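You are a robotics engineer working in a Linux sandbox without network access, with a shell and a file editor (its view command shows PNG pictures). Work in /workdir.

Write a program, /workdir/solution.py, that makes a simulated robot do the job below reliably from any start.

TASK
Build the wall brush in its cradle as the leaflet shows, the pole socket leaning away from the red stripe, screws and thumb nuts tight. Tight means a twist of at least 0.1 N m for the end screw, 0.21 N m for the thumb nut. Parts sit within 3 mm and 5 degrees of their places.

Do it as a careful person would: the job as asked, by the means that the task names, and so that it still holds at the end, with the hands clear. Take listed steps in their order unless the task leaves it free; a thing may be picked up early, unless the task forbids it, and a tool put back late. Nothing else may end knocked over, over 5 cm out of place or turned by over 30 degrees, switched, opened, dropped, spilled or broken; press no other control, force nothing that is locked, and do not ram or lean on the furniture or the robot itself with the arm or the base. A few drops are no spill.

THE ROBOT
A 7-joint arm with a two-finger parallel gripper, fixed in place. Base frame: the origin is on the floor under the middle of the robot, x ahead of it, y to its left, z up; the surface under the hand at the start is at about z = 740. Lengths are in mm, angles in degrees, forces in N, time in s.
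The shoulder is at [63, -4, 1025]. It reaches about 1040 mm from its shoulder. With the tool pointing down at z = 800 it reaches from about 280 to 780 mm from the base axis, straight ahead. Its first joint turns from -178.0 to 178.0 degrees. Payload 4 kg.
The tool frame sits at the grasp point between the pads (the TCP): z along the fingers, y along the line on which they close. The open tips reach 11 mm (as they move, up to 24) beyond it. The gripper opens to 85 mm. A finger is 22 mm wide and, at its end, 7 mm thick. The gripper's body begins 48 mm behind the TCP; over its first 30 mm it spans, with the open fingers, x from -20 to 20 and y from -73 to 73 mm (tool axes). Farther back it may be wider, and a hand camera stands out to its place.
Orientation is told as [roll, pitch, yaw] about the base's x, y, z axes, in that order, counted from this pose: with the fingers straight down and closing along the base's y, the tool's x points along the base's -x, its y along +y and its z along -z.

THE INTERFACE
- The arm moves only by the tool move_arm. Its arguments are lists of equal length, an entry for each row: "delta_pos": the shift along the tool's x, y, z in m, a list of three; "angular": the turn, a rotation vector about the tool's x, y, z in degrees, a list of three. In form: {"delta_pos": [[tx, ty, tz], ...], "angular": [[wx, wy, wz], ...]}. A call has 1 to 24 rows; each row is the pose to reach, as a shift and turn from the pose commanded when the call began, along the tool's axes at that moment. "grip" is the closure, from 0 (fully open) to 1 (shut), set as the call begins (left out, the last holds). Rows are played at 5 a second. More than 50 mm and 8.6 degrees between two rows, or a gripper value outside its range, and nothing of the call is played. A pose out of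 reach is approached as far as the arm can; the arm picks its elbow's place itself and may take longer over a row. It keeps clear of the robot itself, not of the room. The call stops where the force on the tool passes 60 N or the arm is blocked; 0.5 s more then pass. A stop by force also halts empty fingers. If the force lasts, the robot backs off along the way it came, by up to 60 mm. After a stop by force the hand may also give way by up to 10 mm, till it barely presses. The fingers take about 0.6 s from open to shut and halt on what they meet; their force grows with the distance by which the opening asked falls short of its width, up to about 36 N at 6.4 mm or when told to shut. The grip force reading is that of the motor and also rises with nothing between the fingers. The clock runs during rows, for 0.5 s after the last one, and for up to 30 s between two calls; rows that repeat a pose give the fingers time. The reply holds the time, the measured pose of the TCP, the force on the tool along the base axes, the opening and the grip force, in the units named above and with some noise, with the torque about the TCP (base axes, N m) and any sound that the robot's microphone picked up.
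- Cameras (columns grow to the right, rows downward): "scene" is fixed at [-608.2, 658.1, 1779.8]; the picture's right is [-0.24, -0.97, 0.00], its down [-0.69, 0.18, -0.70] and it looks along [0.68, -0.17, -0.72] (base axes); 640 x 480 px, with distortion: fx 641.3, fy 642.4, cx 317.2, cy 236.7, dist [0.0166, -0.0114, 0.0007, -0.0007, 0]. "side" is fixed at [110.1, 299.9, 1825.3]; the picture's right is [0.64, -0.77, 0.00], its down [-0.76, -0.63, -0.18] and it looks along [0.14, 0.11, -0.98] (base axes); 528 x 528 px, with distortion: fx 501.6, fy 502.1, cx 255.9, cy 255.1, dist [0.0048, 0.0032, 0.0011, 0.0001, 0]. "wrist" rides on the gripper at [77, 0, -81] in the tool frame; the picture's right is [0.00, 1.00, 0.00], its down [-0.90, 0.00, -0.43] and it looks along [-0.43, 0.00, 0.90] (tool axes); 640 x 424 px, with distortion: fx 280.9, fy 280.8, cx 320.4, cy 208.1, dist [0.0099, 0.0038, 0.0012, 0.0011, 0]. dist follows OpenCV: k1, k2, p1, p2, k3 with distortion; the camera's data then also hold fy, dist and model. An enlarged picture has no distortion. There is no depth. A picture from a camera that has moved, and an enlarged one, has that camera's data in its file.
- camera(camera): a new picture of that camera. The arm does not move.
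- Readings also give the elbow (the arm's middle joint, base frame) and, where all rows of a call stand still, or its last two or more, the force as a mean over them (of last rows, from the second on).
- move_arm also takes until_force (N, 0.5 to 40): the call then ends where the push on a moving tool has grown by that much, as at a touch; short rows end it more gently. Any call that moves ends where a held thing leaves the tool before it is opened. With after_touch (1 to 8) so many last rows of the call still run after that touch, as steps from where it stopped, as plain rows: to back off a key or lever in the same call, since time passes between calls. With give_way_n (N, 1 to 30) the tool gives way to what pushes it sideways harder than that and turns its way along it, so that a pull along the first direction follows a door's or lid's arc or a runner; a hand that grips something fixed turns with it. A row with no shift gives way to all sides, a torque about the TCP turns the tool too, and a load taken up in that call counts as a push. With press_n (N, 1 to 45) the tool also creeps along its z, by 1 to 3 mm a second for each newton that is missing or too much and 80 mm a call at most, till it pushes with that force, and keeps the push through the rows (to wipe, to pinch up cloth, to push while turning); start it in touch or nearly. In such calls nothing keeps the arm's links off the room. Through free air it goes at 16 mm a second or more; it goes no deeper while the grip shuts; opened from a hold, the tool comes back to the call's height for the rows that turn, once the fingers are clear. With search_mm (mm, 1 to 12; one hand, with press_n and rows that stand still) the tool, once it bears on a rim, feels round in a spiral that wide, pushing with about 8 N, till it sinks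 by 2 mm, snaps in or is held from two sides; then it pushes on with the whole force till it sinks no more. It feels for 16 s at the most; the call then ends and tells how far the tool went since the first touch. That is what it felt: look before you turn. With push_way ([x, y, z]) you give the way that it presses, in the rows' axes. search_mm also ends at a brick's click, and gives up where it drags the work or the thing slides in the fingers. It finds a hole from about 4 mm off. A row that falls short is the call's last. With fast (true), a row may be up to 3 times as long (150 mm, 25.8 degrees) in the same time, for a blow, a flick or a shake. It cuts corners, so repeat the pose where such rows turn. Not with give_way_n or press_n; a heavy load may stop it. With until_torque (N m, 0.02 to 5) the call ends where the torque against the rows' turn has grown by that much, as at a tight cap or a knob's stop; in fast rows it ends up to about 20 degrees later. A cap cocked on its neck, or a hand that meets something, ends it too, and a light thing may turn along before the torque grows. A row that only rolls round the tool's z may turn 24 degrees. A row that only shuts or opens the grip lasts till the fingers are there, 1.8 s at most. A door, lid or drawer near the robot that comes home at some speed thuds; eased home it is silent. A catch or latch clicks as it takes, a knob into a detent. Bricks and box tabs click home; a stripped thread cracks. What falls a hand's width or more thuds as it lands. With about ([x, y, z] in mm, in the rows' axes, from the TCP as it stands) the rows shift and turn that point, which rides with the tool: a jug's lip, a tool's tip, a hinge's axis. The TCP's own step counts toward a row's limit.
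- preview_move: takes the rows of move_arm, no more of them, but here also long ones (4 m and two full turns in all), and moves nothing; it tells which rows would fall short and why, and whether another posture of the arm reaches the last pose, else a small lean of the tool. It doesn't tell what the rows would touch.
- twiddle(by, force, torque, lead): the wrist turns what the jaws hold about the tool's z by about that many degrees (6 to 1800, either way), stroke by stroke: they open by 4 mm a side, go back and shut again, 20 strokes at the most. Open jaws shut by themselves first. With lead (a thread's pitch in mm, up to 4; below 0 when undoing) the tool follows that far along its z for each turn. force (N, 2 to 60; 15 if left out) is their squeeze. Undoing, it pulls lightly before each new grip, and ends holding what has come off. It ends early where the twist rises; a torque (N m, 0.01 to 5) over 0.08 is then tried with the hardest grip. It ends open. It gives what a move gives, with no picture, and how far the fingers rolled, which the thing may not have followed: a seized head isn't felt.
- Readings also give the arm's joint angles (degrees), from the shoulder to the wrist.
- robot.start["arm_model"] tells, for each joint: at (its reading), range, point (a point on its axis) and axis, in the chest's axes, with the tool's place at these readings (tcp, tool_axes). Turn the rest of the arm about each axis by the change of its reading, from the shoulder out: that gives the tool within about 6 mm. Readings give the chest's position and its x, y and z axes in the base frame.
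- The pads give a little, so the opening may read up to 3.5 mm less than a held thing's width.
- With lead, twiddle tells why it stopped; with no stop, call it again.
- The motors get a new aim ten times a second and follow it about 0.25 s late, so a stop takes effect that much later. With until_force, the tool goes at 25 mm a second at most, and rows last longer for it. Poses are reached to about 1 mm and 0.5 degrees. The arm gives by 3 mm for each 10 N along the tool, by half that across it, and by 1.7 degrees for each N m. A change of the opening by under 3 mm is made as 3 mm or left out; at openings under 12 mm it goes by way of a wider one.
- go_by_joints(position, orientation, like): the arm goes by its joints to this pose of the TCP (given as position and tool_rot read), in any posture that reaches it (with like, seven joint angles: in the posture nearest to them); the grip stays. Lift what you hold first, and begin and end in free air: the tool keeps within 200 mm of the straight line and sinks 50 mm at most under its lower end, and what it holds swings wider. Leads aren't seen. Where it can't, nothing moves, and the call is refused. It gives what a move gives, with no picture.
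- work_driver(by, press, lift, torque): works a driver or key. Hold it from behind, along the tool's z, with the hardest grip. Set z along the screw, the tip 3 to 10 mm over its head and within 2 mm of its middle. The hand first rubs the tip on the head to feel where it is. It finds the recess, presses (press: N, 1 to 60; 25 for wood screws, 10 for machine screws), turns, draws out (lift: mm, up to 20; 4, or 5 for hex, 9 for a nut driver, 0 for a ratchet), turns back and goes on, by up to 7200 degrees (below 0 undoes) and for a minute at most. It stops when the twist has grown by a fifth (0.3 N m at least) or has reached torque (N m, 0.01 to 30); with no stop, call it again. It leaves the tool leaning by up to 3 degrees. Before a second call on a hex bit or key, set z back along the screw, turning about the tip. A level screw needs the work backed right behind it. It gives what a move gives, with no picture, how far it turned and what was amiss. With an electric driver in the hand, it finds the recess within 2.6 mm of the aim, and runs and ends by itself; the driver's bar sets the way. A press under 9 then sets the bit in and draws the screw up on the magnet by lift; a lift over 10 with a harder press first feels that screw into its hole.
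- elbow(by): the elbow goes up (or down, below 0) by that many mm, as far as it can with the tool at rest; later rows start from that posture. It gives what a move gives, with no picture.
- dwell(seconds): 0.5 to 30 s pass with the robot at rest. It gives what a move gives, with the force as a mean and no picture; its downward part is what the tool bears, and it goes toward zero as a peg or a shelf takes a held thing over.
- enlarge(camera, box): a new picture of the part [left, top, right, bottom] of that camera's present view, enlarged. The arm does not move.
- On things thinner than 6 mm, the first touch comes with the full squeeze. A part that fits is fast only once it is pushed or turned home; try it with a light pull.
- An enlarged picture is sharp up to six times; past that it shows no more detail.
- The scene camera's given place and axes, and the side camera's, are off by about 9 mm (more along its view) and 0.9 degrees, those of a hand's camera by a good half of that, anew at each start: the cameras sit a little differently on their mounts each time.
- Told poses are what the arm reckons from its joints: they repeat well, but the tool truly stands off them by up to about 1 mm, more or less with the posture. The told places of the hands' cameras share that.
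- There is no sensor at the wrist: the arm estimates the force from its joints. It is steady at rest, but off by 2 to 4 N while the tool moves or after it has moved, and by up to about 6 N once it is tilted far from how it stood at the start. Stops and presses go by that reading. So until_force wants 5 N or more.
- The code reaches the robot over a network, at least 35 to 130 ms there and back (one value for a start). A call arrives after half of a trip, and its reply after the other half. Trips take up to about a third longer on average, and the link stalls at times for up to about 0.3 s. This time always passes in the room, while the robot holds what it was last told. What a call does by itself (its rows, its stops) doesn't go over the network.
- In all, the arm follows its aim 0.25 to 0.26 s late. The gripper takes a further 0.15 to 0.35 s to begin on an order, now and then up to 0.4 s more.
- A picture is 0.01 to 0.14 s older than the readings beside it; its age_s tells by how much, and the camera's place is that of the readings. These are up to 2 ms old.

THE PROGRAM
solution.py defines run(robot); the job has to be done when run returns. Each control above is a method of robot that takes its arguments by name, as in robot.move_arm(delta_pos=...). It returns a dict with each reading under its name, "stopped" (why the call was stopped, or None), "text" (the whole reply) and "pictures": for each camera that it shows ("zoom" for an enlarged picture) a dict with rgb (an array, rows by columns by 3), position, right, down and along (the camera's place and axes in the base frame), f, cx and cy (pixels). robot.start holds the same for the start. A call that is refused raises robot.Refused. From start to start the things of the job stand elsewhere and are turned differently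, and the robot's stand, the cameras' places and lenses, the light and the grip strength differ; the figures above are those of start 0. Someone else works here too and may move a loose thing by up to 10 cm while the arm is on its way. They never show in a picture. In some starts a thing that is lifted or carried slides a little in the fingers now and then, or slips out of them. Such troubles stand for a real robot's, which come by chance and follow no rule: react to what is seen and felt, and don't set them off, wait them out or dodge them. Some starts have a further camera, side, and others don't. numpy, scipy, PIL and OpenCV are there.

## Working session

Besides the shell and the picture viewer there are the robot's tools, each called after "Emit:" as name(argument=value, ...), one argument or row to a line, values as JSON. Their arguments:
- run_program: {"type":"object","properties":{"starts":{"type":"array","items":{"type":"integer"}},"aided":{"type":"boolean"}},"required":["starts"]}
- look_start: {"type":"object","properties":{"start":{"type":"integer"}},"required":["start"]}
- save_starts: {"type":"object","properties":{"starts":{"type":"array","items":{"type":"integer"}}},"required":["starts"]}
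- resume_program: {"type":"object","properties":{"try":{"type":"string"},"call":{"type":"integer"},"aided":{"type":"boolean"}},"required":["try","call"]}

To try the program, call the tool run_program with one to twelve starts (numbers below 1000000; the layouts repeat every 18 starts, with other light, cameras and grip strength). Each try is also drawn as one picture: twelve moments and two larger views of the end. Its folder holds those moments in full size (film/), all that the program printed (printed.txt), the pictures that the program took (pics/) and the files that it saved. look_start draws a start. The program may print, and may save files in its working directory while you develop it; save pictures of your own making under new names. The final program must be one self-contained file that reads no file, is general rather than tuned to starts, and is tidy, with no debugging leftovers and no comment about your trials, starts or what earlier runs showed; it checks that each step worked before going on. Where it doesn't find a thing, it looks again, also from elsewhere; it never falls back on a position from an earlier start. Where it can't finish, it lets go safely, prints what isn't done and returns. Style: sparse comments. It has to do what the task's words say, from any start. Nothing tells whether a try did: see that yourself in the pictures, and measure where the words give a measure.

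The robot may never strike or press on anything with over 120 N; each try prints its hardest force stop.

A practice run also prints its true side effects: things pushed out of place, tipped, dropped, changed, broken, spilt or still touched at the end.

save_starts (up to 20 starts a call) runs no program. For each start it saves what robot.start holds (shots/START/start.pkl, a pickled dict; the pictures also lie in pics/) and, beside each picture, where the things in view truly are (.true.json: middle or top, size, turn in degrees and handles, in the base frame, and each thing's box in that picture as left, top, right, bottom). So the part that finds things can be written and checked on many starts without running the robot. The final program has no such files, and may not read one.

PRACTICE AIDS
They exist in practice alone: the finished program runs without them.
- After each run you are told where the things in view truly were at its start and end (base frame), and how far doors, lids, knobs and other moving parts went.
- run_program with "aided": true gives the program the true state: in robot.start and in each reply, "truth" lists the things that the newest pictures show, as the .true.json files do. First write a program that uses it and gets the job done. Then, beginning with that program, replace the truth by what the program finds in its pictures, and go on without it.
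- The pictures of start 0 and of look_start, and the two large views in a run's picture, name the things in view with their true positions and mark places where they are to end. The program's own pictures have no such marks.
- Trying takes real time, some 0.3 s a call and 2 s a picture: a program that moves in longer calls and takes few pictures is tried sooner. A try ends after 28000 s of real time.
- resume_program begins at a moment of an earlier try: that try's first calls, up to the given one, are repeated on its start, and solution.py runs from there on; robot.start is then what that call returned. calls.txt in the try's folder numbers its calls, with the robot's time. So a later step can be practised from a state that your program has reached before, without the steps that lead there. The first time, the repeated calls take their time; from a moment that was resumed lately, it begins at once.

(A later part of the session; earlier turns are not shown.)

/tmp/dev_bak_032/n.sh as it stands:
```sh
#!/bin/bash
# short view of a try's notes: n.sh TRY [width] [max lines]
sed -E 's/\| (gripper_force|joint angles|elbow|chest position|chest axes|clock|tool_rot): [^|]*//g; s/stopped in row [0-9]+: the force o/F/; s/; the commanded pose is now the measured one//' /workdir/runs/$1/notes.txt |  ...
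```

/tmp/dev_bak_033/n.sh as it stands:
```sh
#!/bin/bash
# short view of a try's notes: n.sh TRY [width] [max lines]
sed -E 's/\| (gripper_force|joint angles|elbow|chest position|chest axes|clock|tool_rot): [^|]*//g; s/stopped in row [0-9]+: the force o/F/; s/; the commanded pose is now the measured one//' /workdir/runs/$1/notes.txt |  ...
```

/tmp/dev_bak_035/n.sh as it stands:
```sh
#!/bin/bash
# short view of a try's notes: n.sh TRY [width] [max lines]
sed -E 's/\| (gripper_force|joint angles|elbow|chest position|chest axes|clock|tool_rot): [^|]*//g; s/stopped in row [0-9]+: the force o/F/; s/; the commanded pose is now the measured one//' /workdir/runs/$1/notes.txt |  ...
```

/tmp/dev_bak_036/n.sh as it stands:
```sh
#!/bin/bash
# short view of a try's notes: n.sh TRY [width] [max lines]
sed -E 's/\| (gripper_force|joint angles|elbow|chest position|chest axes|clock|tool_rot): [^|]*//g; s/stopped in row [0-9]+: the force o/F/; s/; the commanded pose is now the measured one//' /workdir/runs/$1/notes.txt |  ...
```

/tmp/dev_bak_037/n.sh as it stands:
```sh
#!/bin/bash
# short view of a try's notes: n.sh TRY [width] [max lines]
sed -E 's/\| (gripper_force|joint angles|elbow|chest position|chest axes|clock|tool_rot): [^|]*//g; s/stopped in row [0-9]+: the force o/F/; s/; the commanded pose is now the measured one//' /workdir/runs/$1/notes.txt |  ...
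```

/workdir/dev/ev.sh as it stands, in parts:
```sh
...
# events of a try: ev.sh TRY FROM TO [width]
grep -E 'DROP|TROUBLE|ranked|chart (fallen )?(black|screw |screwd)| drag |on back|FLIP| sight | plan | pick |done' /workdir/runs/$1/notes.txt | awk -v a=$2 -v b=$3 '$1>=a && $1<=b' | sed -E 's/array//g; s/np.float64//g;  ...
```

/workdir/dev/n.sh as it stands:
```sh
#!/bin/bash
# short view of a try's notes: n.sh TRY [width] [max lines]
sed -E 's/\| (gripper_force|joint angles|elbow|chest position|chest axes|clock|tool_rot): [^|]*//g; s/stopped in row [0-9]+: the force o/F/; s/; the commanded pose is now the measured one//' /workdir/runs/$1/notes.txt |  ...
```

Emit:
run_program(
  starts=[126,128,129,131,132,135,136,139,141,142,143,152],
  aided=false,
)

```text
start 126: the program ran to its end; ended at 2400 s after 862 calls; force stops 0; side effects: none; picture: runs/043_start126/film.png
truly, at the start (base frame, mm): brush frame middle [269.0, 416.0, 756.0], turned -97.0 degrees; vinyl bristle block middle [109.0, 766.0, 764.0], turned -71.0 degrees; concrete bristle block middle [152.0, 620.0, 764.0], turned 30.0 degrees; grout bristle block middle [74.0, 546.0, 764.0], turned -140.0 degrees; concrete bristle block middle [70.0, 640.0, 764.0], turned -22.0 degrees; vinyl bristle block middle [269.0, 762.0, 764.0], turned -131.0 degrees; brush back middle [448.0, 543.0, 758.0], turned -29.0 degrees; pole socket middle [657.0, 241.0, 788.0], turned 66.0 degrees; end screw middle [378.0, 308.0, 744.0], turned 86.0 degrees; thumb nut middle [424.0, 222.0, 749.0], turned -158.0 degrees; end screw middle [504.0, 199.0, 744.0], turned -138.0 degrees; thumb nut middle [402.0, 162.0, 749.0], turned 50.0 degrees
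truly, at the end (base frame, mm): brush frame middle [329.0, 470.0, 786.0], turned -45.0 degrees; vinyl bristle block middle [397.0, 401.0, 778.0], turned -45.0 degrees; concrete bristle block middle [295.0, 504.0, 778.0], turned -45.0 degrees; grout bristle block middle [329.0, 469.0, 778.0], turned 135.0 degrees; concrete bristle block middle [363.0, 435.0, 778.0], turned -45.0 degrees; vinyl bristle block middle [262.0, 537.0, 778.0], turned 135.0 degrees; brush back middle [329.0, 468.0, 810.0], turned 135.0 degrees; pole socket middle [340.0, 480.0, 855.0], turned -45.0 degrees; end screw middle [234.0, 567.0, 798.0], turned 130.0 degrees; thumb nut middle [291.0, 507.0, 824.0], turned -14.0 degrees; end screw middle [425.0, 373.0, 798.0], turned 64.0 degrees; thumb nut middle [367.0, 430.0, 824.0], turned 179.0 degrees; frame rest middle [237.0, 378.0, 746.0], turned -45.0 degrees; screw block middle [481.0, 269.0, 749.0], turned -45.0 degrees; leaflet middle [512.0, 756.0, 873.0], turned -48.0 degrees; cross screwdriver middle [555.0, 121.0, 841.0], turned 51.0 degrees
the back: it slipped from the fingers
tightening the thumb nut at -54 mm: the thumb nut is not tight on the socket
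The brush is built.

start 128: the program ran to its end; ended at 1828 s after 821 calls; force stops 0; side effects: none; picture: runs/043_start128/film.png
truly, at the start (base frame, mm): brush frame middle [375.0, 327.0, 758.0], turned -46.0 degrees; vinyl bristle block middle [187.0, 451.0, 764.0], turned 76.0 degrees; concrete bristle block middle [219.0, 528.0, 764.0], turned 63.0 degrees; grout bristle block middle [180.0, 625.0, 764.0], turned -88.0 degrees; concrete bristle block middle [304.0, 591.0, 764.0], turned 63.0 degrees; vinyl bristle block middle [384.0, 652.0, 764.0], turned 101.0 degrees; brush back middle [541.0, 507.0, 758.0], turned -42.0 degrees; pole socket middle [785.0, 342.0, 788.0], turned 68.0 degrees; end screw middle [654.0, 501.0, 744.0], turned 77.0 degrees; thumb nut middle [344.0, 253.0, 749.0], turned -137.0 degrees; end screw middle [487.0, 148.0, 744.0], turned 41.0 degrees; thumb nut middle [540.0, 194.0, 749.0], turned 126.0 degrees; cross screwdriver middle [666.0, 17.0, 841.0], turned 72.0 degrees; tool block middle [666.0, 18.0, 775.0], turned 72.0 degrees; screw block middle [622.0, 198.0, 749.0], turned -45.0 degrees
truly, at the end (base frame, mm): brush frame middle [470.0, 400.0, 786.0], turned -45.0 degrees; vinyl bristle block middle [537.0, 331.0, 778.0], turned -45.0 degrees; concrete bristle block middle [504.0, 365.0, 778.0], turned -45.0 degrees; grout bristle block middle [470.0, 399.0, 778.0], turned 135.0 degrees; concrete bristle block middle [436.0, 433.0, 778.0], turned -45.0 degrees; vinyl bristle block middle [403.0, 468.0, 778.0], turned -46.0 degrees; brush back middle [469.0, 400.0, 810.0], turned -46.0 degrees; pole socket middle [480.0, 410.0, 855.0], turned -46.0 degrees; end screw middle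 [375.0, 496.0, 798.0], turned 96.0 degrees; thumb nut middle [431.0, 439.0, 824.0], turned -177.0 degrees; end screw middle [566.0, 303.0, 798.0], turned -115.0 degrees; thumb nut middle [507.0, 361.0, 824.0], turned -104.0 degrees; frame rest middle [375.0, 327.0, 746.0], turned -46.0 degrees; screw block middle [622.0, 198.0, 749.0], turned -45.0 degrees; leaflet middle [640.0, 701.0, 873.0], turned -46.0 degrees; cross screwdriver middle [667.0, 16.0, 841.0], turned 72.0 degrees
the yellow block at 0 mm: it slipped from the fingers
The brush is built.

start 129: the program ran to its end; ended at 1702 s after 729 calls; force stops 0; side effects: none; picture: runs/043_start129/film.png
truly, at the start (base frame, mm): brush frame middle [399.0, 253.0, 758.0], turned -42.0 degrees; vinyl bristle block middle [309.0, 567.0, 764.0], turned -18.0 degrees; concrete bristle block middle [183.0, 538.0, 764.0], turned 14.0 degrees; grout bristle block middle [180.0, 687.0, 764.0], turned 157.0 degrees; concrete bristle block middle [315.0, 660.0, 764.0], turned 100.0 degrees; vinyl bristle block middle [270.0, 465.0, 764.0], turned -119.0 degrees; brush back middle [532.0, 466.0, 758.0], turned -46.0 degrees; pole socket middle [844.0, 345.0, 788.0], turned 44.0 degrees; end screw middle [435.0, 306.0, 744.0], turned -121.0 degrees; thumb nut middle [589.0, 133.0, 749.0], turned 78.0 degrees; end screw middle [712.0, 223.0, 744.0], turned 124.0 degrees; thumb nut middle [699.0, 312.0, 749.0], turned 125.0 degrees; cross screwdriver middle [707.0, 74.0, 841.0], turned 55.0 degrees; screw block middle [622.0, 198.0, 749.0], turned -45.0 degrees; tool block middle [708.0, 75.0, 775.0], turned 55.0 degrees; frame rest middle [399.0, 253.0, 746.0], turned -42.0 degrees
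truly, at the end (base frame, mm): brush frame middle [470.0, 400.0, 786.0], turned -45.0 degrees; vinyl bristle block middle [538.0, 332.0, 778.0], turned -45.0 degrees; concrete bristle block middle [504.0, 366.0, 778.0], turned -45.0 degrees; grout bristle block middle [469.0, 400.0, 778.0], turned 135.0 degrees; concrete bristle block middle [435.0, 433.0, 778.0], turned -45.0 degrees; vinyl bristle block middle [401.0, 467.0, 778.0], turned 135.0 degrees; brush back middle [469.0, 399.0, 810.0], turned 135.0 degrees; pole socket middle [479.0, 411.0, 855.0], turned -45.0 degrees; end screw middle [373.0, 495.0, 798.0], turned 119.0 degrees; thumb nut middle [507.0, 361.0, 824.0], turned 173.0 degrees; end screw middle [567.0, 304.0, 798.0], turned -114.0 degrees; thumb nut middle [431.0, 437.0, 824.0], turned 91.0 degrees; frame rest middle [400.0, 253.0, 746.0], turned -42.0 degrees; screw block middle [622.0, 198.0, 749.0], turned -45.0 degrees; leaflet middle [686.0, 649.0, 873.0], turned -51.0 degrees; cross screwdriver middle [706.0, 74.0, 841.0], turned 55.0 degrees
The brush is built.

start 131: the program ran to its end; ended at 1060 s after 635 calls; force stops 0; side effects: wb screw on the floor; picture: runs/043_start131/film.png
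truly, at the start (base frame, mm): brush frame middle [325.0, 412.0, 757.0], turned 122.0 degrees; vinyl bristle block middle [68.0, 643.0, 764.0], turned 150.0 degrees; concrete bristle block middle [157.0, 553.0, 764.0], turned 117.0 degrees; grout bristle block middle [336.0, 664.0, 764.0], turned 52.0 degrees; concrete bristle block middle [524.0, 666.0, 764.0], turned 165.0 degrees; vinyl bristle block middle [246.0, 704.0, 764.0], turned -99.0 degrees; brush back middle [519.0, 573.0, 758.0], turned 135.0 degrees; pole socket middle [772.0, 427.0, 788.0], turned 179.0 degrees; end screw middle [521.0, 253.0, 744.0], turned -3.0 degrees; thumb nut middle [542.0, 173.0, 749.0], turned 71.0 degrees; end screw middle [436.0, 259.0, 744.0], turned 28.0 degrees; thumb nut middle [574.0, 228.0, 749.0], turned -37.0 degrees; frame rest middle [354.0, 387.0, 746.0], turned -32.0 degrees
truly, at the end (base frame, mm): brush frame middle [471.0, 471.0, 786.0], turned -45.0 degrees; vinyl bristle block middle [539.0, 403.0, 778.0], turned 135.0 degrees; concrete bristle block middle [505.0, 437.0, 778.0], turned -45.0 degrees; grout bristle block middle [471.0, 471.0, 778.0], turned 135.0 degrees; concrete bristle block middle [437.0, 504.0, 778.0], turned 135.0 degrees; vinyl bristle block middle [403.0, 539.0, 778.0], turned 135.0 degrees; brush back middle [470.0, 472.0, 810.0], turned 135.0 degrees; pole socket middle [772.0, 427.0, 788.0], turned 179.0 degrees; end screw middle [375.0, 567.0, 803.0], turned 144.0 degrees; thumb nut middle [542.0, 173.0, 749.0], turned 71.0 degrees; end screw middle [237.0, 230.0, 4.0], turned -90.0 degrees; thumb nut middle [574.0, 228.0, 749.0], turned -37.0 degrees
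the back: it slipped from the fingers
the screw at -136 mm: it slipped from the fingers
the screw at 136 mm: no screw was found
the screw at 136 mm: no screw was found
the screw at 136 mm: no screw was found
the screw at 136 mm: no screw was found
Not done: the screw at 136 mm

start 132: the program ran to its end; ended at 1803 s after 803 calls; force stops 0; side effects: none; picture: runs/043_start132/film.png
truly, at the start (base frame, mm): brush frame middle [272.0, 343.0, 758.0], turned -45.0 degrees; vinyl bristle block middle [171.0, 549.0, 764.0], turned 115.0 degrees; concrete bristle block middle [272.0, 441.0, 764.0], turned 146.0 degrees; grout bristle block middle [112.0, 804.0, 764.0], turned -151.0 degrees; concrete bristle block middle [-52.0, 635.0, 764.0], turned 164.0 degrees; vinyl bristle block middle [88.0, 526.0, 764.0], turned -91.0 degrees; brush back middle [471.0, 514.0, 758.0], turned -59.0 degrees; pole socket middle [631.0, 326.0, 788.0], turned 9.0 degrees; end screw middle [518.0, 77.0, 744.0], turned -66.0 degrees; thumb nut middle [194.0, 330.0, 749.0], turned 115.0 degrees; end screw middle [485.0, 135.0, 744.0], turned 67.0 degrees; thumb nut middle [440.0, 237.0, 749.0], turned -118.0 degrees; cross screwdriver middle [644.0, 103.0, 841.0], turned 13.0 degrees; screw block middle [516.0, 233.0, 749.0], turned -45.0 degrees; frame rest middle [272.0, 343.0, 746.0], turned -45.0 degrees; tool block middle [645.0, 103.0, 775.0], turned 13.0 degrees
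truly, at the end (base frame, mm): brush frame middle [364.0, 434.0, 786.0], turned 135.0 degrees; vinyl bristle block middle [296.0, 502.0, 778.0], turned -45.0 degrees; concrete bristle block middle [330.0, 467.0, 778.0], turned 135.0 degrees; grout bristle block middle [364.0, 433.0, 778.0], turned 135.0 degrees; concrete bristle block middle [398.0, 400.0, 778.0], turned 135.0 degrees; vinyl bristle block middle [432.0, 366.0, 778.0], turned 135.0 degrees; brush back middle [364.0, 434.0, 810.0], turned 135.0 degrees; pole socket middle [375.0, 444.0, 855.0], turned -45.0 degrees; end screw middle [460.0, 338.0, 798.0], turned 83.0 degrees; thumb nut middle [326.0, 472.0, 824.0], turned -71.0 degrees; end screw middle [268.0, 530.0, 798.0], turned 91.0 degrees; thumb nut middle [402.0, 395.0, 824.0], turned -144.0 degrees; frame rest middle [272.0, 343.0, 746.0], turned -45.0 degrees; screw block middle [516.0, 233.0, 749.0], turned -45.0 degrees; leaflet middle [597.0, 660.0, 873.0], turned -45.0 degrees; cross screwdriver middle [645.0, 101.0, 841.0], turned 14.0 degrees
the black block at -48 mm: the fingers met something at the black block
The brush is built.

start 135: the program ran to its end; ended at 1778 s after 784 calls; force stops 0; side effects: none; picture: runs/043_start135/film.png
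truly, at the start (base frame, mm): brush frame middle [368.0, 371.0, 756.0], turned 0.0 degrees; vinyl bristle block middle [219.0, 463.0, 764.0], turned 104.0 degrees; concrete bristle block middle [150.0, 504.0, 764.0], turned 57.0 degrees; grout bristle block middle [169.0, 761.0, 764.0], turned 159.0 degrees; concrete bristle block middle [289.0, 747.0, 764.0], turned -43.0 degrees; vinyl bristle block middle [134.0, 620.0, 764.0], turned 35.0 degrees; brush back middle [450.0, 591.0, 758.0], turned 130.0 degrees; pole socket middle [779.0, 317.0, 788.0], turned 14.0 degrees; end screw middle [665.0, 285.0, 744.0], turned -116.0 degrees; thumb nut middle [511.0, 181.0, 749.0], turned 108.0 degrees; end screw middle [537.0, 147.0, 744.0], turned 34.0 degrees; thumb nut middle [483.0, 255.0, 749.0], turned 131.0 degrees; cross screwdriver middle [706.0, 104.0, 841.0], turned 33.0 degrees; screw block middle [587.0, 233.0, 749.0], turned -45.0 degrees; frame rest middle [343.0, 343.0, 746.0], turned -45.0 degrees; tool block middle [708.0, 104.0, 775.0], turned 33.0 degrees
truly, at the end (base frame, mm): brush frame middle [435.0, 435.0, 786.0], turned 135.0 degrees; vinyl bristle block middle [367.0, 503.0, 778.0], turned -45.0 degrees; concrete bristle block middle [401.0, 469.0, 778.0], turned 135.0 degrees; grout bristle block middle [435.0, 434.0, 778.0], turned 135.0 degrees; concrete bristle block middle [469.0, 400.0, 778.0], turned -45.0 degrees; vinyl bristle block middle [502.0, 366.0, 778.0], turned -45.0 degrees; brush back middle [434.0, 434.0, 810.0], turned -45.0 degrees; pole socket middle [445.0, 444.0, 855.0], turned -46.0 degrees; end screw middle [339.0, 531.0, 798.0], turned 82.0 degrees; thumb nut middle [472.0, 395.0, 824.0], turned -139.0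 degrees; end screw middle [531.0, 338.0, 798.0], turned -141.0 degrees; thumb nut middle [396.0, 472.0, 824.0], turned 11.0 degrees; frame rest middle [343.0, 343.0, 746.0], turned -45.0 degrees; leaflet middle [647.0, 656.0, 873.0], turned -55.0 degrees; screw block middle [587.0, 233.0, 749.0], turned -45.0 degrees; cross screwdriver middle [707.0, 103.0, 841.0], turned 33.0 degrees
The brush is built.

start 136: the program ran to its end; ended at 1767 s after 765 calls; force stops 0; side effects: none; picture: runs/043_start136/film.png
truly, at the start (base frame, mm): brush frame middle [337.0, 385.0, 758.0], turned -49.0 degrees; vinyl bristle block middle [225.0, 802.0, 764.0], turned -160.0 degrees; concrete bristle block middle [161.0, 685.0, 764.0], turned 130.0 degrees; grout bristle block middle [429.0, 527.0, 764.0], turned -56.0 degrees; concrete bristle block middle [335.0, 678.0, 764.0], turned -104.0 degrees; vinyl bristle block middle [227.0, 636.0, 764.0], turned -17.0 degrees; brush back middle [541.0, 547.0, 758.0], turned -36.0 degrees; pole socket middle [774.0, 415.0, 788.0], turned 105.0 degrees; end screw middle [447.0, 171.0, 744.0], turned -113.0 degrees; thumb nut middle [574.0, 99.0, 749.0], turned 61.0 degrees; end screw middle [390.0, 224.0, 744.0], turned -133.0 degrees; thumb nut middle [478.0, 218.0, 749.0], turned -63.0 degrees; cross screwdriver middle [642.0, 186.0, 841.0], turned 39.0 degrees; screw block middle [552.0, 269.0, 749.0], turned -45.0 degrees; frame rest middle [337.0, 385.0, 746.0], turned -49.0 degrees; tool block middle [643.0, 187.0, 775.0], turned 39.0 degrees
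truly, at the end (base frame, mm): brush frame middle [400.0, 470.0, 786.0], turned -45.0 degrees; vinyl bristle block middle [467.0, 402.0, 778.0], turned -45.0 degrees; concrete bristle block middle [433.0, 435.0, 778.0], turned 135.0 degrees; grout bristle block middle [400.0, 469.0, 778.0], turned -46.0 degrees; concrete bristle block middle [366.0, 504.0, 778.0], turned 134.0 degrees; vinyl bristle block middle [333.0, 538.0, 778.0], turned -46.0 degrees; brush back middle [399.0, 470.0, 810.0], turned -46.0 degrees; pole socket middle [410.0, 481.0, 855.0], turned -46.0 degrees; end screw middle [496.0, 373.0, 798.0], turned 73.0 degrees; thumb nut middle [437.0, 432.0, 824.0], turned -78.0 degrees; end screw middle [304.0, 567.0, 798.0], turned 114.0 degrees; thumb nut middle [361.0, 509.0, 824.0], turned -77.0 degrees; frame rest middle [337.0, 385.0, 746.0], turned -49.0 degrees; screw block middle [552.0, 269.0, 749.0], turned -45.0 degrees; cross screwdriver middle [643.0, 185.0, 841.0], turned 39.0 degrees; leaflet middle [577.0, 774.0, 873.0], turned -44.0 degrees
The brush is built.

start 139: the program ran to its end; ended at 1806 s after 801 calls; force stops 0; side effects: none; picture: runs/043_start139/film.png
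truly, at the start (base frame, mm): brush frame middle [386.0, 250.0, 758.0], turned -40.0 degrees; vinyl bristle block middle [237.0, 386.0, 764.0], turned -108.0 degrees; concrete bristle block middle [136.0, 536.0, 764.0], turned 42.0 degrees; grout bristle block middle [477.0, 651.0, 764.0], turned 90.0 degrees; concrete bristle block middle [296.0, 606.0, 764.0], turned 38.0 degrees; vinyl bristle block middle [411.0, 584.0, 764.0], turned 75.0 degrees; brush back middle [566.0, 408.0, 758.0], turned -54.0 degrees; pole socket middle [770.0, 105.0, 788.0], turned -157.0 degrees; end screw middle [517.0, 89.0, 744.0], turned -85.0 degrees; thumb nut middle [746.0, 236.0, 749.0], turned 179.0 degrees; end screw middle [663.0, 31.0, 744.0], turned -130.0 degrees; thumb nut middle [363.0, 156.0, 749.0], turned 147.0 degrees; frame rest middle [386.0, 250.0, 746.0], turned -40.0 degrees
truly, at the end (base frame, mm): brush frame middle [470.0, 329.0, 786.0], turned -45.0 degrees; concrete bristle block middle [503.0, 295.0, 778.0], turned -45.0 degrees; grout bristle block middle [470.0, 328.0, 778.0], turned -45.0 degrees; concrete bristle block middle [436.0, 362.0, 778.0], turned -45.0 degrees; vinyl bristle block middle [538.0, 261.0, 778.0], turned 135.0 degrees; brush back middle [469.0, 328.0, 810.0], turned 135.0 degrees; pole socket middle [480.0, 338.0, 855.0], turned -44.0 degrees; end screw middle [373.0, 425.0, 798.0], turned -161.0 degrees; thumb nut middle [508.0, 290.0, 824.0], turned -74.0 degrees; end screw middle [567.0, 233.0, 798.0], turned -124.0 degrees; thumb nut middle [431.0, 366.0, 824.0], turned 122.0 degrees; frame rest middle [386.0, 250.0, 746.0], turned -40.0 degrees; screw block middle [622.0, 127.0, 749.0], turned -45.0 degrees; leaflet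 middle [758.0, 509.0, 873.0], turned -45.0 degrees; cross screwdriver middle [676.0, -54.0, 841.0], turned 53.0 degrees
The brush is built.

start 141: the program ran to its end; ended at 491 s after 289 calls; force stops 0; side effects: none; picture: runs/043_start141/film.png
truly, at the start (base frame, mm): brush frame middle [363.0, 334.0, 758.0], turned -41.0 degrees; vinyl bristle block middle [422.0, 704.0, 764.0], turned -21.0 degrees; concrete bristle block middle [355.0, 550.0, 764.0], turned -49.0 degrees; grout bristle block middle [211.0, 526.0, 764.0], turned -175.0 degrees; concrete bristle block middle [233.0, 701.0, 764.0], turned 63.0 degrees; vinyl bristle block middle [337.0, 649.0, 764.0], turned 151.0 degrees; brush back middle [565.0, 530.0, 758.0], turned -36.0 degrees; pole socket middle [700.0, 329.0, 788.0], turned -112.0 degrees; end screw middle [474.0, 503.0, 744.0], turned 164.0 degrees; thumb nut middle [587.0, 379.0, 749.0], turned 58.0 degrees; end screw middle [822.0, 214.0, 744.0], turned -33.0 degrees; thumb nut middle [560.0, 113.0, 749.0], turned 145.0 degrees; frame rest middle [378.0, 308.0, 746.0], turned -45.0 degrees
truly, at the end (base frame, mm): brush frame middle [471.0, 400.0, 786.0], turned -45.0 degrees; vinyl bristle block middle [539.0, 331.0, 778.0], turned -45.0 degrees; concrete bristle block middle [438.0, 434.0, 778.0], turned -44.0 degrees; grout bristle block middle [471.0, 399.0, 778.0], turned 134.0 degrees; concrete bristle block middle [505.0, 366.0, 778.0], turned -45.0 degrees; vinyl bristle block middle [404.0, 467.0, 778.0], turned 135.0 degrees; brush back middle [472.0, 399.0, 810.0], turned -45.0 degrees; pole socket middle [700.0, 329.0, 788.0], turned -112.0 degrees; end screw middle [449.0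, 490.0, 748.0], turned -137.0 degrees; thumb nut middle [587.0, 379.0, 749.0], turned 58.0 degrees; end screw middle [633.0, 64.0, 753.0], turned -96.0 degrees; thumb nut middle [560.0, 113.0, 749.0], turned 145.0 degrees; cross screwdriver middle [701.0, 134.0, 841.0], turned 47.0 degrees; tool block middle [702.0, 135.0, 775.0], turned 47.0 degrees; screw block middle [622.0, 198.0, 749.0], turned -45.0 degrees; frame rest middle [378.0, 308.0, 746.0], turned -45.0 degrees
the screw at -136 mm: it slipped from the fingers
the screw at -136 mm: the screw cannot be reached
the screw at -136 mm: the screw cannot be reached
the screw at -136 mm: the screw cannot be reached
the screw at -136 mm: the screw cannot be reached
the screw at -136 mm: it slipped from the fingers
Not done: the screw at -136 mm

start 142: the program ran to its end; ended at 1833 s after 778 calls; force stops 0; side effects: none; picture: runs/043_start142/film.png
truly, at the start (base frame, mm): brush frame middle [250.0, 385.0, 758.0], turned 125.0 degrees; vinyl bristle block middle [62.0, 592.0, 764.0], turned 56.0 degrees; concrete bristle block middle [-9.0, 749.0, 764.0], turned 137.0 degrees; grout bristle block middle [101.0, 532.0, 764.0], turned -146.0 degrees; concrete bristle block middle [264.0, 707.0, 764.0], turned -166.0 degrees; vinyl bristle block middle [198.0, 815.0, 764.0], turned -58.0 degrees; brush back middle [475.0, 552.0, 758.0], turned 133.0 degrees; pole socket middle [614.0, 322.0, 788.0], turned -46.0 degrees; end screw middle [434.0, 180.0, 744.0], turned -175.0 degrees; thumb nut middle [606.0, 230.0, 749.0], turned -54.0 degrees; end screw middle [339.0, 207.0, 744.0], turned -111.0 degrees; thumb nut middle [638.0, 445.0, 749.0], turned -40.0 degrees; cross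 screwdriver middle [580.0, 134.0, 841.0], turned 44.0 degrees; tool block middle [581.0, 135.0, 775.0], turned 44.0 degrees; screw block middle [481.0, 269.0, 749.0], turned -45.0 degrees
truly, at the end (base frame, mm): brush frame middle [329.0, 470.0, 786.0], turned -45.0 degrees; vinyl bristle block middle [262.0, 538.0, 778.0], turned -45.0 degrees; concrete bristle block middle [363.0, 435.0, 778.0], turned 135.0 degrees; grout bristle block middle [329.0, 469.0, 778.0], turned 135.0 degrees; concrete bristle block middle [295.0, 503.0, 778.0], turned 135.0 degrees; vinyl bristle block middle [397.0, 401.0, 778.0], turned 135.0 degrees; brush back middle [329.0, 468.0, 810.0], turned -45.0 degrees; pole socket middle [339.0, 479.0, 855.0], turned -45.0 degrees; end screw middle [425.0, 373.0, 798.0], turned 110.0 degrees; thumb nut middle [367.0, 430.0, 824.0], turned 36.0 degrees; end screw middle [234.0, 567.0, 798.0], turned 112.0 degrees; thumb nut middle [291.0, 507.0, 824.0], turned 130.0 degrees; frame rest middle [237.0, 378.0, 746.0], turned -45.0 degrees; screw block middle [481.0, 269.0, 749.0], turned -45.0 degrees; leaflet middle [581.0, 737.0, 873.0], turned -50.0 degrees; cross screwdriver middle [580.0, 134.0, 841.0], turned 44.0 degrees
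The brush is built.

start 143: the program ran to its end; ended at 1882 s after 810 calls; force stops 0; side effects: none; picture: runs/043_start143/film.png
truly, at the start (base frame, mm): brush frame middle [319.0, 313.0, 758.0], turned 83.0 degrees; vinyl bristle block middle [389.0, 504.0, 764.0], turned 14.0 degrees; concrete bristle block middle [292.0, 554.0, 764.0], turned 68.0 degrees; grout bristle block middle [585.0, 607.0, 764.0], turned -78.0 degrees; concrete bristle block middle [463.0, 668.0, 764.0], turned -104.0 degrees; vinyl bristle block middle [500.0, 481.0, 764.0], turned -46.0 degrees; brush back middle [589.0, 383.0, 758.0], turned -95.0 degrees; pole socket middle [594.0, -43.0, 788.0], turned 123.0 degrees; end screw middle [299.0, -81.0, 744.0], turned 160.0 degrees; thumb nut middle [606.0, -177.0, 749.0], turned 130.0 degrees; end screw middle [379.0, -237.0, 744.0], turned -130.0 degrees; thumb nut middle [339.0, 16.0, 749.0], turned -8.0 degrees; frame rest middle [329.0, 231.0, 746.0], turned -90.0 degrees; leaflet middle [792.0, 242.0, 873.0], turned -90.0 degrees; screw block middle [430.0, -50.0, 749.0], turned -90.0 degrees; cross screwdriver middle [427.0, -151.0, 841.0], turned 3.0 degrees
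truly, at the end (base frame, mm): brush frame middle [465.0, 201.0, 786.0], turned 90.0 degrees; vinyl bristle block middle [465.0, 105.0, 778.0], turned -90.0 degrees; concrete bristle block middle [464.0, 249.0, 778.0], turned -90.0 degrees; grout bristle block middle [464.0, 201.0, 778.0], turned 90.0 degrees; concrete bristle block middle [465.0, 153.0, 778.0], turned 90.0 degrees; vinyl bristle block middle [464.0, 297.0, 778.0], turned -90.0 degrees; brush back middle [464.0, 201.0, 810.0], turned 90.0 degrees; pole socket middle [480.0, 202.0, 855.0], turned -90.0 degrees; end screw middle [466.0, 65.0, 798.0], turned 46.0 degrees; thumb nut middle [464.0, 147.0, 824.0], turned -121.0 degrees; end screw middle [464.0, 337.0, 798.0], turned 99.0 degrees; thumb nut middle [464.0, 255.0, 824.0], turned 150.0 degrees; frame rest middle [329.0, 231.0, 746.0], turned -90.0 degrees; screw block middle [430.0, -50.0, 749.0], turned -90.0 degrees; cross screwdriver middle [427.0, -152.0, 841.0], turned 2.0 degrees; leaflet middle [792.0, 242.0, 873.0], turned -90.0 degrees
The brush is built.

start 152: the program ran to its end; ended at 1165 s after 675 calls; force stops 0; side effects: none; picture: runs/043_start152/film.png
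truly, at the start (base frame, mm): brush frame middle [259.0, 294.0, 754.0], turned -45.0 degrees; vinyl bristle block middle [288.0, 668.0, 764.0], turned -117.0 degrees; concrete bristle block middle [125.0, 539.0, 764.0], turned 174.0 degrees; grout bristle block middle [175.0, 478.0, 764.0], turned -11.0 degrees; concrete bristle block middle [212.0, 715.0, 764.0], turned 171.0 degrees; vinyl bristle block middle [24.0, 632.0, 764.0], turned 99.0 degrees; brush back middle [435.0, 526.0, 758.0], turned -47.0 degrees; pole socket middle [595.0, 306.0, 788.0], turned 126.0 degrees; end screw middle [440.0, 606.0, 744.0], turned -103.0 degrees; thumb nut middle [489.0, 165.0, 749.0], turned -14.0 degrees; end screw middle [491.0, 39.0, 744.0], turned -167.0 degrees; thumb nut middle [289.0, 412.0, 749.0], turned 137.0 degrees; cross screwdriver middle [613.0, 80.0, 841.0], turned 18.0 degrees; tool block middle [614.0, 80.0, 775.0], turned 18.0 degrees; screw block middle [516.0, 233.0, 749.0], turned -45.0 degrees
truly, at the end (base frame, mm): brush frame middle [365.0, 435.0, 786.0], turned -45.0 degrees; vinyl bristle block middle [297.0, 503.0, 778.0], turned 135.0 degrees; concrete bristle block middle [332.0, 469.0, 778.0], turned -45.0 degrees; grout bristle block middle [365.0, 435.0, 778.0], turned -45.0 degrees; concrete bristle block middle [399.0, 401.0, 778.0], turned 135.0 degrees; vinyl bristle block middle [433.0, 367.0, 778.0], turned -45.0 degrees; brush back middle [365.0, 435.0, 810.0], turned 135.0 degrees; pole socket middle [595.0, 306.0, 788.0], turned 126.0 degrees; end screw middle [178.0, 555.0, 753.0], turned 1.0 degrees; thumb nut middle [489.0, 165.0, 749.0], turned -14.0 degrees; end screw middle [269.0, 531.0, 803.0], turned -174.0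 degrees; thumb nut middle [289.0, 412.0, 749.0], turned 137.0 degrees
the black block at -48 mm: it slipped from the fingers
the white block at 96 mm: it slipped from the fingers
the screw at -136 mm: it slipped from the fingers
the screw at -136 mm: the fingers did not close on the upright screw
the screw at 136 mm: no screw was found
the screw at 136 mm: no screw was found
Not done: the screw at 136 mm
```

```bash
cd /workdir; for s in 131 141 152; do echo "== $s"; n=$(grep 'done the back' runs/043_start$s/notes.txt | tail -1 | cut -d' ' -f1); dev/n.sh 043_start$s 175 3000 | sed 's/np.float64//g; s/array//g' | awk -v n=$n '$1>n' | grep -v -E ' chart (tool|frame|back|socket|thumb|white|black|yellow|screw block|screwdriver|frame rest)' | head -48; done
```

```text
== 131
253 sight screw 0.53 [-2.2  1.1  0.   0.  -0.   0.6] 
256 pick screw 10.80 36.80 [ 0.1 -1.4  0.3] [-0.4 -0.1  0.1 -0.1  0.  -0.2]
258 outline 0.43 [ 0.9 -0.7 -0.   0.   0.4  1. ] 
259 stopped stopped in row 5: the held thing left the tool
259 sound heard: thud
259 TROUBLE the screw at -136 mm it slipped from the fingers 
260 sound heard: thud, thud
262 ranked on_table [(0.45, 0, ([272., 407., 740.]), 0), (0.21, 1, ([254., 410., 740.]), 0), (0.14, 1, ([442., 401., 740.]), 0)] 
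264 ranked on_table [(0.15, 1, ([223., 419., 740.]), 0), (-0.27, 0, ([252., 385., 740.]), 0)] 
266 on top 0.02 0 [418.6 350.8 752. ] 
266 on top 0.00 0 [338.9 402.1 752. ] 
269 ranked on_table [(0.58, 0, ([511., 369., 740.]), 0), (0.17, 1, ([440., 401., 740.]), 0), (0.15, 1, ([517., 237., 740.]), 0)] 
271 ranked on_table [] []
271 == done recovery 470.40 54
271 plan screw (17, 16, ([ 15.5,  -0. ,  26.9,  25.1,  -0. , 178.2]))
278 sight screw 0.89 [-0.2 -1.   0.  -0.   0.  -1.3] 
281 pick screw 10.80 36.60 [ 0.4 -0.4  1. ] [-0.2 -0.4  0.4  0.1  0.2 -0.1]
283 outline 0.85 [-0.4  0.2  0.  -0.   0.8 -0.1] 
289 outline 0.88 [-0.1 -0.  -0.  -0.   0.1  0.1] 
291 outline 0.87 [-0.1  0.  -0.  -0.   0.1  0. ] 
292 hole 0.85 [-0.5 -0. ] ahead -0.44
295 lower screw None [-0.7 -3.5  1.1] [-3.7 -0.6 -1.  -0.1  0.1  0.1]
298 head 0.69 [1.1 0.9 0.  0.  0.  0. ]
298 == done the screw at -136 mm 517.90 58
302 ranked on_table [(0.31, 1, ([902.,  53., 740.]), 0), (-0.24, 0, ([894.,  46., 740.]), 0)] 
308 ranked on_table [(0.3, 1, ([ 37., 893., 740.]), 0), (-0.25, 0, ([ 45., 892., 740.]), 0)] 
339 chart screw 1 [(0.23), (0.21), (0.2), (0.19), (0.13)] 
339 chart screw 1 [(0.23), (0.21), (0.2), (0.19), (0.13)] 
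342 ranked on_table [(0.29, 1, ([905.,  48., 740.]), 0), (-0.24, 0, ([894.,  49., 740.]), 0)] 
344 ranked on_table [(0.29, 1, ([801., -49., 740.]), 0), (-0.23, 0, ([793., -55., 740.]), 0)] 
349 ranked on_table [(0.27, 1, ([ 55., 900., 740.]), 0), (-0.27, 0, ([ 46., 894., 740.]), 0)] 
354 ranked on_table [] []
383 chart screw 1 [(0.24), (0.22), (0.18), (0.16), (-0.07)] 
383 chart screw 1 [(0.24), (0.22), (0.18), (0.16), (-0.07)] 
386 ranked on_table [(0.31, 1, ([904.,  47., 740.]), 0), (-0.23, 0, ([895.,  47., 740.]), 0)] 
388 ranked on_table [(0.28, 1, ([800., -49., 740.]), 0), (-0.25, 0, ([795., -55., 740.]), 0)] 
393 ranked on_table [(0.27, 1, ([ 54., 901., 740.]), 0), (-0.27, 0, ([ 46., 894., 740.]), 0)] 
395 ranked on_table [(0.28, 1, ([-53., 802., 740.]), 0), (-0.26, 0, ([-56., 796., 740.]), 0)] 
427 chart screw 1 [(0.21), (0.21), (0.21), (0.19), (0.12)] 
427 chart screw 1 [(0.21), (0.21), (0.21), (0.19), (0.12)] 
429 ranked on_table [(0.26, 1, ([801., -48., 740.]), 0), (-0.28, 0, ([793., -53., 740.]), 0)] 
434 ranked on_table [(0.26, 1, ([-48., 799., 740.]), 0), (-0.26, 0, ([-57., 795., 740.]), 0)] 
440 ranked on_table [(0.3, 1, ([904.,  50., 740.]), 0), (-0.23, 0, ([894.,  49., 740.]), 0)] 
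443 ranked on_table [] []
476 chart screw 1 [(0.23), (0.23), (0.2), (0.19), (0.12)] 
476 chart screw 1 [(0.23), (0.23), (0.2), (0.19), (0.12)] 
481 ranked on_table [(0.31, 1, ([902.,  54., 740.]), 0), (-0.23, 0, ([895.,  46., 740.]), 0)] 
485 ranked on_table [] []
== 141
213 sight screw 0.70 [-1.1  1.2  0.  -0.  -0.  -1.8] 
216 pick screw 25.90 26.60 [ 0.1  0.5 -0.9] [ 0.  -0.1 -0.1  0.1  0.   0.1]
218 outline 0.44 [ 1.  -2.1  0.4  0.  -0.3  8.7] 
219 stopped stopped in row 8: the held thing left the tool
219 TROUBLE the screw at -136 mm it slipped from the fingers 
223 ranked on_table [(0.43, 1, ([449., 489., 740.]), 0), (-0.18, 0, ([443., 496., 740.]), 0)] 
226 ranked on_table [(0.57, 1, ([449., 489., 740.]), 0), (-0.28, 0, ([444., 495., 740.]), 0)] 
226 == done recovery 367.30 47
226 plan screw None
226 TROUBLE the screw at -136 mm the screw cannot be reached 
229 ranked on_table [(0.44, 1, ([449., 489., 740.]), 0), (0.17, 1, ([582., 367., 740.]), 0), (0.16, 1, ([600., 388., 740.]), 0)] 
231 ranked on_table [((0.56), 1, ([449., 489., 740.]), 0), ((-0.27), 0, ([444., 495., 740.]), 0)] 
231 == done recovery 376.20 51
231 plan screw None
231 TROUBLE the screw at -136 mm the screw cannot be reached 
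234 ranked on_table [((0.36), 1, ([449., 492., 740.]), 0), (0.17, 1, ([580., 361., 740.]), 0), (0.16, 1, ([598., 388., 740.]), 0)] 
236 ranked on_table [((0.49), 1, ([449., 489., 740.]), 0), ((-0.41), 0, ([452., 496., 740.]), 0)] 
236 == done recovery 385.30 56
236 plan screw None
236 TROUBLE the screw at -136 mm the screw cannot be reached 
239 ranked on_table [((0.27), 1, ([449., 491., 740.]), 0), (0.18, 1, ([582., 356., 740.]), 0), (0.17, 1, ([599., 388., 740.]), 0)] 
241 on top 0.31 0 [383.4 490.2 807. ] 
241 on top 0.22 0 [451.5 475.2 748. ] 
241 on top 0.10 0 [500.3 364.4 807. ] 
245 ranked on_table [((0.34), 1, ([450., 495., 740.]), 0), (0.21, 0, ([341., 401., 740.]), 0), (0.15, 1, ([282., 381., 740.]), 0)] 
247 ranked on_table [((0.5), 1, ([449., 489., 740.]), 0), ((-0.42), 0, ([449., 498., 740.]), 0)] 
247 == done recovery 404.00 62
247 plan screw None
247 TROUBLE the screw at -136 mm the screw cannot be reached 
250 ranked on_table [((0.24), 1, ([449., 490., 740.]), 0), (0.14, 1, ([294., 407., 740.]), 0), (0.13, 0, ([341., 401., 740.]), 0)] 
252 on top 0.30 0 [383.4 490.2 807. ] 
252 on top 0.15 0 [449.8 476.9 748. ] 
252 on top 0.11 0 [438.5 441.8 807. ] 
256 ranked on_table [((0.29), 1, ([449., 489., 740.]), 0), (0.18, 1, ([590., 369., 740.]), 0), (0.14, 1, ([373., 344., 740.]), 0)] 
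258 ranked on_table [((0.35), 1, ([449., 489., 740.]), 0), ((-0.55), 0, ([448., 490., 740.]), 0)] 
258 == done recovery 423.50 69
258 plan screw None
262 sight screw 0.53 [ 0.4  0.3  0.  -0.   0.   3.7] 
265 pick screw 10.90 26.50 [-0.2  0.9  1.1] [ 0.4  0.3 -0.5  0.2  0.2 -0.3]
267 outline 0.34 [ 0.7  0.2 -0.3 -0.   0.5 -1.3] 
270 outline 0.48 [ 0.2 -0.  -0.2 -0.  -0.1  0.5] 
272 lower screw F [-1.3 -2.1  0.6] [-0.   0.1 -0.6 -0.   0.5  0.2]
274 plan screw (16, 16, ([ 15. ,  -0. ,  27.1,  31.3,  -0. , 177.3]))
282 sight screw 0.80 [-1.6 -0.   0.   0.   0.  -0.4] 
286 pick screw 10.20 26.50 [0.2 0.3 0.1] [ 0.1  0.2 -0.3  0.1 -0.2  0.4]
288 outline 0.79 [-0.4 -0.1  0.2  0.   1.6  0.4] 
289 stopped stopped in row 9: the held thing left the tool
289 sound heard: thud
== 152
269 sight screw 0.66 [-0.2 -0.7 -0.  -0.  -0.   3.3] 
272 pick screw 10.40 33.50 [ 2.1 -0.3  0.5] [-0.2 -0.2  0.2  0.2 -0.1  0.1]
274 outline 0.51 [ 0.9  0.2  0.5  0.  -1.   1.1] 
277 stopped stopped in row 13: the held thing left the tool
277 sound heard: thud
277 TROUBLE the screw at -136 mm it slipped from the fingers 
281 ranked on_table [(0.57, 0, ([175., 556., 740.]), 0), (0.42, 1, ([182., 563., 740.]), 0), (0.27, 0, ([221., 431., 740.]), 0)] 
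284 ranked on_table [(0.41, 1, ([184., 565., 740.]), 0), (0.38, 0, ([176., 558., 740.]), 0)] 
287 on top 0.00 0 [225.2 396.3 752. ] 
287 on top 0.00 0 [235.3 374.2 752. ] 
290 ranked on_table [(0.75, 0, ([176., 557., 740.]), 0), (0.4, 1, ([182., 562., 740.]), 0), (0.17, 0, ([222., 431., 740.]), 0)] 
292 ranked on_table [(0.5, 0, ([178., 557., 740.]), 0), (0.39, 1, ([186., 561., 740.]), 0)] 
292 == done recovery 508.80 63
292 plan upright screw (3, 16, ([   0. ,    0. ,   40.2,   -0. ,   -0. , -135. ]))
295 sight upright screw -0.89 [-6.8 -0.1  0.   0.   0.   0. ] 
297 ranked on_table [((0.72), 0, ([178., 556., 740.]), 0), ((0.38), 1, ([182., 562., 740.]), 0), (0.28, 1, ([ 54., 443., 740.]), 0)] 
299 ranked on_table [((0.51), 0, ([179., 557., 740.]), 0), ((0.39), 1, ([182., 564., 740.]), 0)] 
299 plan upright screw (3, 16, ([   0. ,    0. ,   40.2,   -0. ,   -0. , -135. ]))
301 sight upright screw -0.83 [-7.  -1.1  0.   0.   0.   0. ] 
305 pick upright screw 4.80 30.80 [ 3.1 -0.1  1.7] [-0.3  0.1  0.6  0.1 -0.2  0.1]
306 TROUBLE the screw at -136 mm the fingers did not close on the upright screw 
309 ranked on_table [(0.75, 0, ([285., 418., 740.]), 0), ((0.65), 0, ([178., 557., 740.]), 0), ((0.32), 1, ([179., 564., 740.]), 0)] 
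311 ranked on_table [(-0.47, 0, ([309., 419., 740.]), 0)] 
313 ranked on_table [((0.44), 0, ([179., 557., 740.]), 0), ((0.31), 1, ([183., 563., 740.]), 0)] 
315 on top 0.32 0 [296.5 412.2 757. ] 
315 on top 0.30 0 [260.6 525.3 807. ] 
315 on top 0.28 0 [287.5 474.8 748. ] 
320 ranked on_table [((0.63), 0, ([175., 557., 740.]), 0), ((0.35), 1, ([184., 561., 740.]), 0), (0.25, 0, ([222., 432., 740.]), 0)] 
323 ranked on_table [((0.4), 1, ([184., 565., 740.]), 0), ((0.25), 0, ([176., 558., 740.]), 0)] 
323 == done recovery 561.60 77
323 plan screw (16, 16, ([ 15.5,  -0. ,  26.9,  25.1,  -0. , 178.2]))
329 sight screw 0.91 [-0.7  1.1  0.  -0.  -0.   6.9] 
332 pick screw 10.40 34.50 [ 0.9 -1.1 -0.4] [-0.5 -0.  -0.4 -0.2 -0.2 -0.3]
334 outline 0.76 [-0.3 -0.  -0.1 -0.   1.1 -1. ] 
338 outline 0.86 [-0.3 -0.1 -0.3 -0.  -0.8  0.2] 
340 outline 0.84 [-0.  -0.   0.   0.  -0.1  0.1] 
341 hole 0.84 [ 0.1 -0.1] ahead 0.08
343 lower screw None [ 0.6 -0.4  1.4] [-2.8 -0.5 -0.2  0.1 -0.3  0.1]
346 head 0.68 [ 0.6 -0.1  0.   0.   0.   0. ]
346 == done the screw at -136 mm 605.00 81
350 ranked on_table [(0.29, 1, ([799.,  14., 740.]), 0), (-0.24, 0, ([792.,  13., 740.]), 0)] 
356 ranked on_table [(0.29, 1, ([-53., 866., 740.]), 0), (-0.2, 0, ([-60., 856., 740.]), 0)] 
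360 ranked on_table [(0.32, 1, ([898., 120., 740.]), 0), (-0.2, 0, ([892., 114., 740.]), 0)] 
390 chart screw 1 [(0.22), (0.21), (0.2), (0.16), (-0.06)] 
390 chart screw 1 [(0.22), (0.21), (0.2), (0.16), (-0.06)] 
394 ranked on_table [(0.3, 1, ([900., 117., 740.]), 0), (-0.18, 0, ([888., 113., 740.]), 0)] 
396 ranked on_table [(0.31, 1, ([800.,  14., 740.]), 0), (-0.25, 0, ([795.,  11., 740.]), 0)] 
401 ranked on_table [(0.3, 1, ([-171.,  756.,  740.]), 0), (-0.26, 0, ([-164.,  764.,  740.]), 0)] 
```

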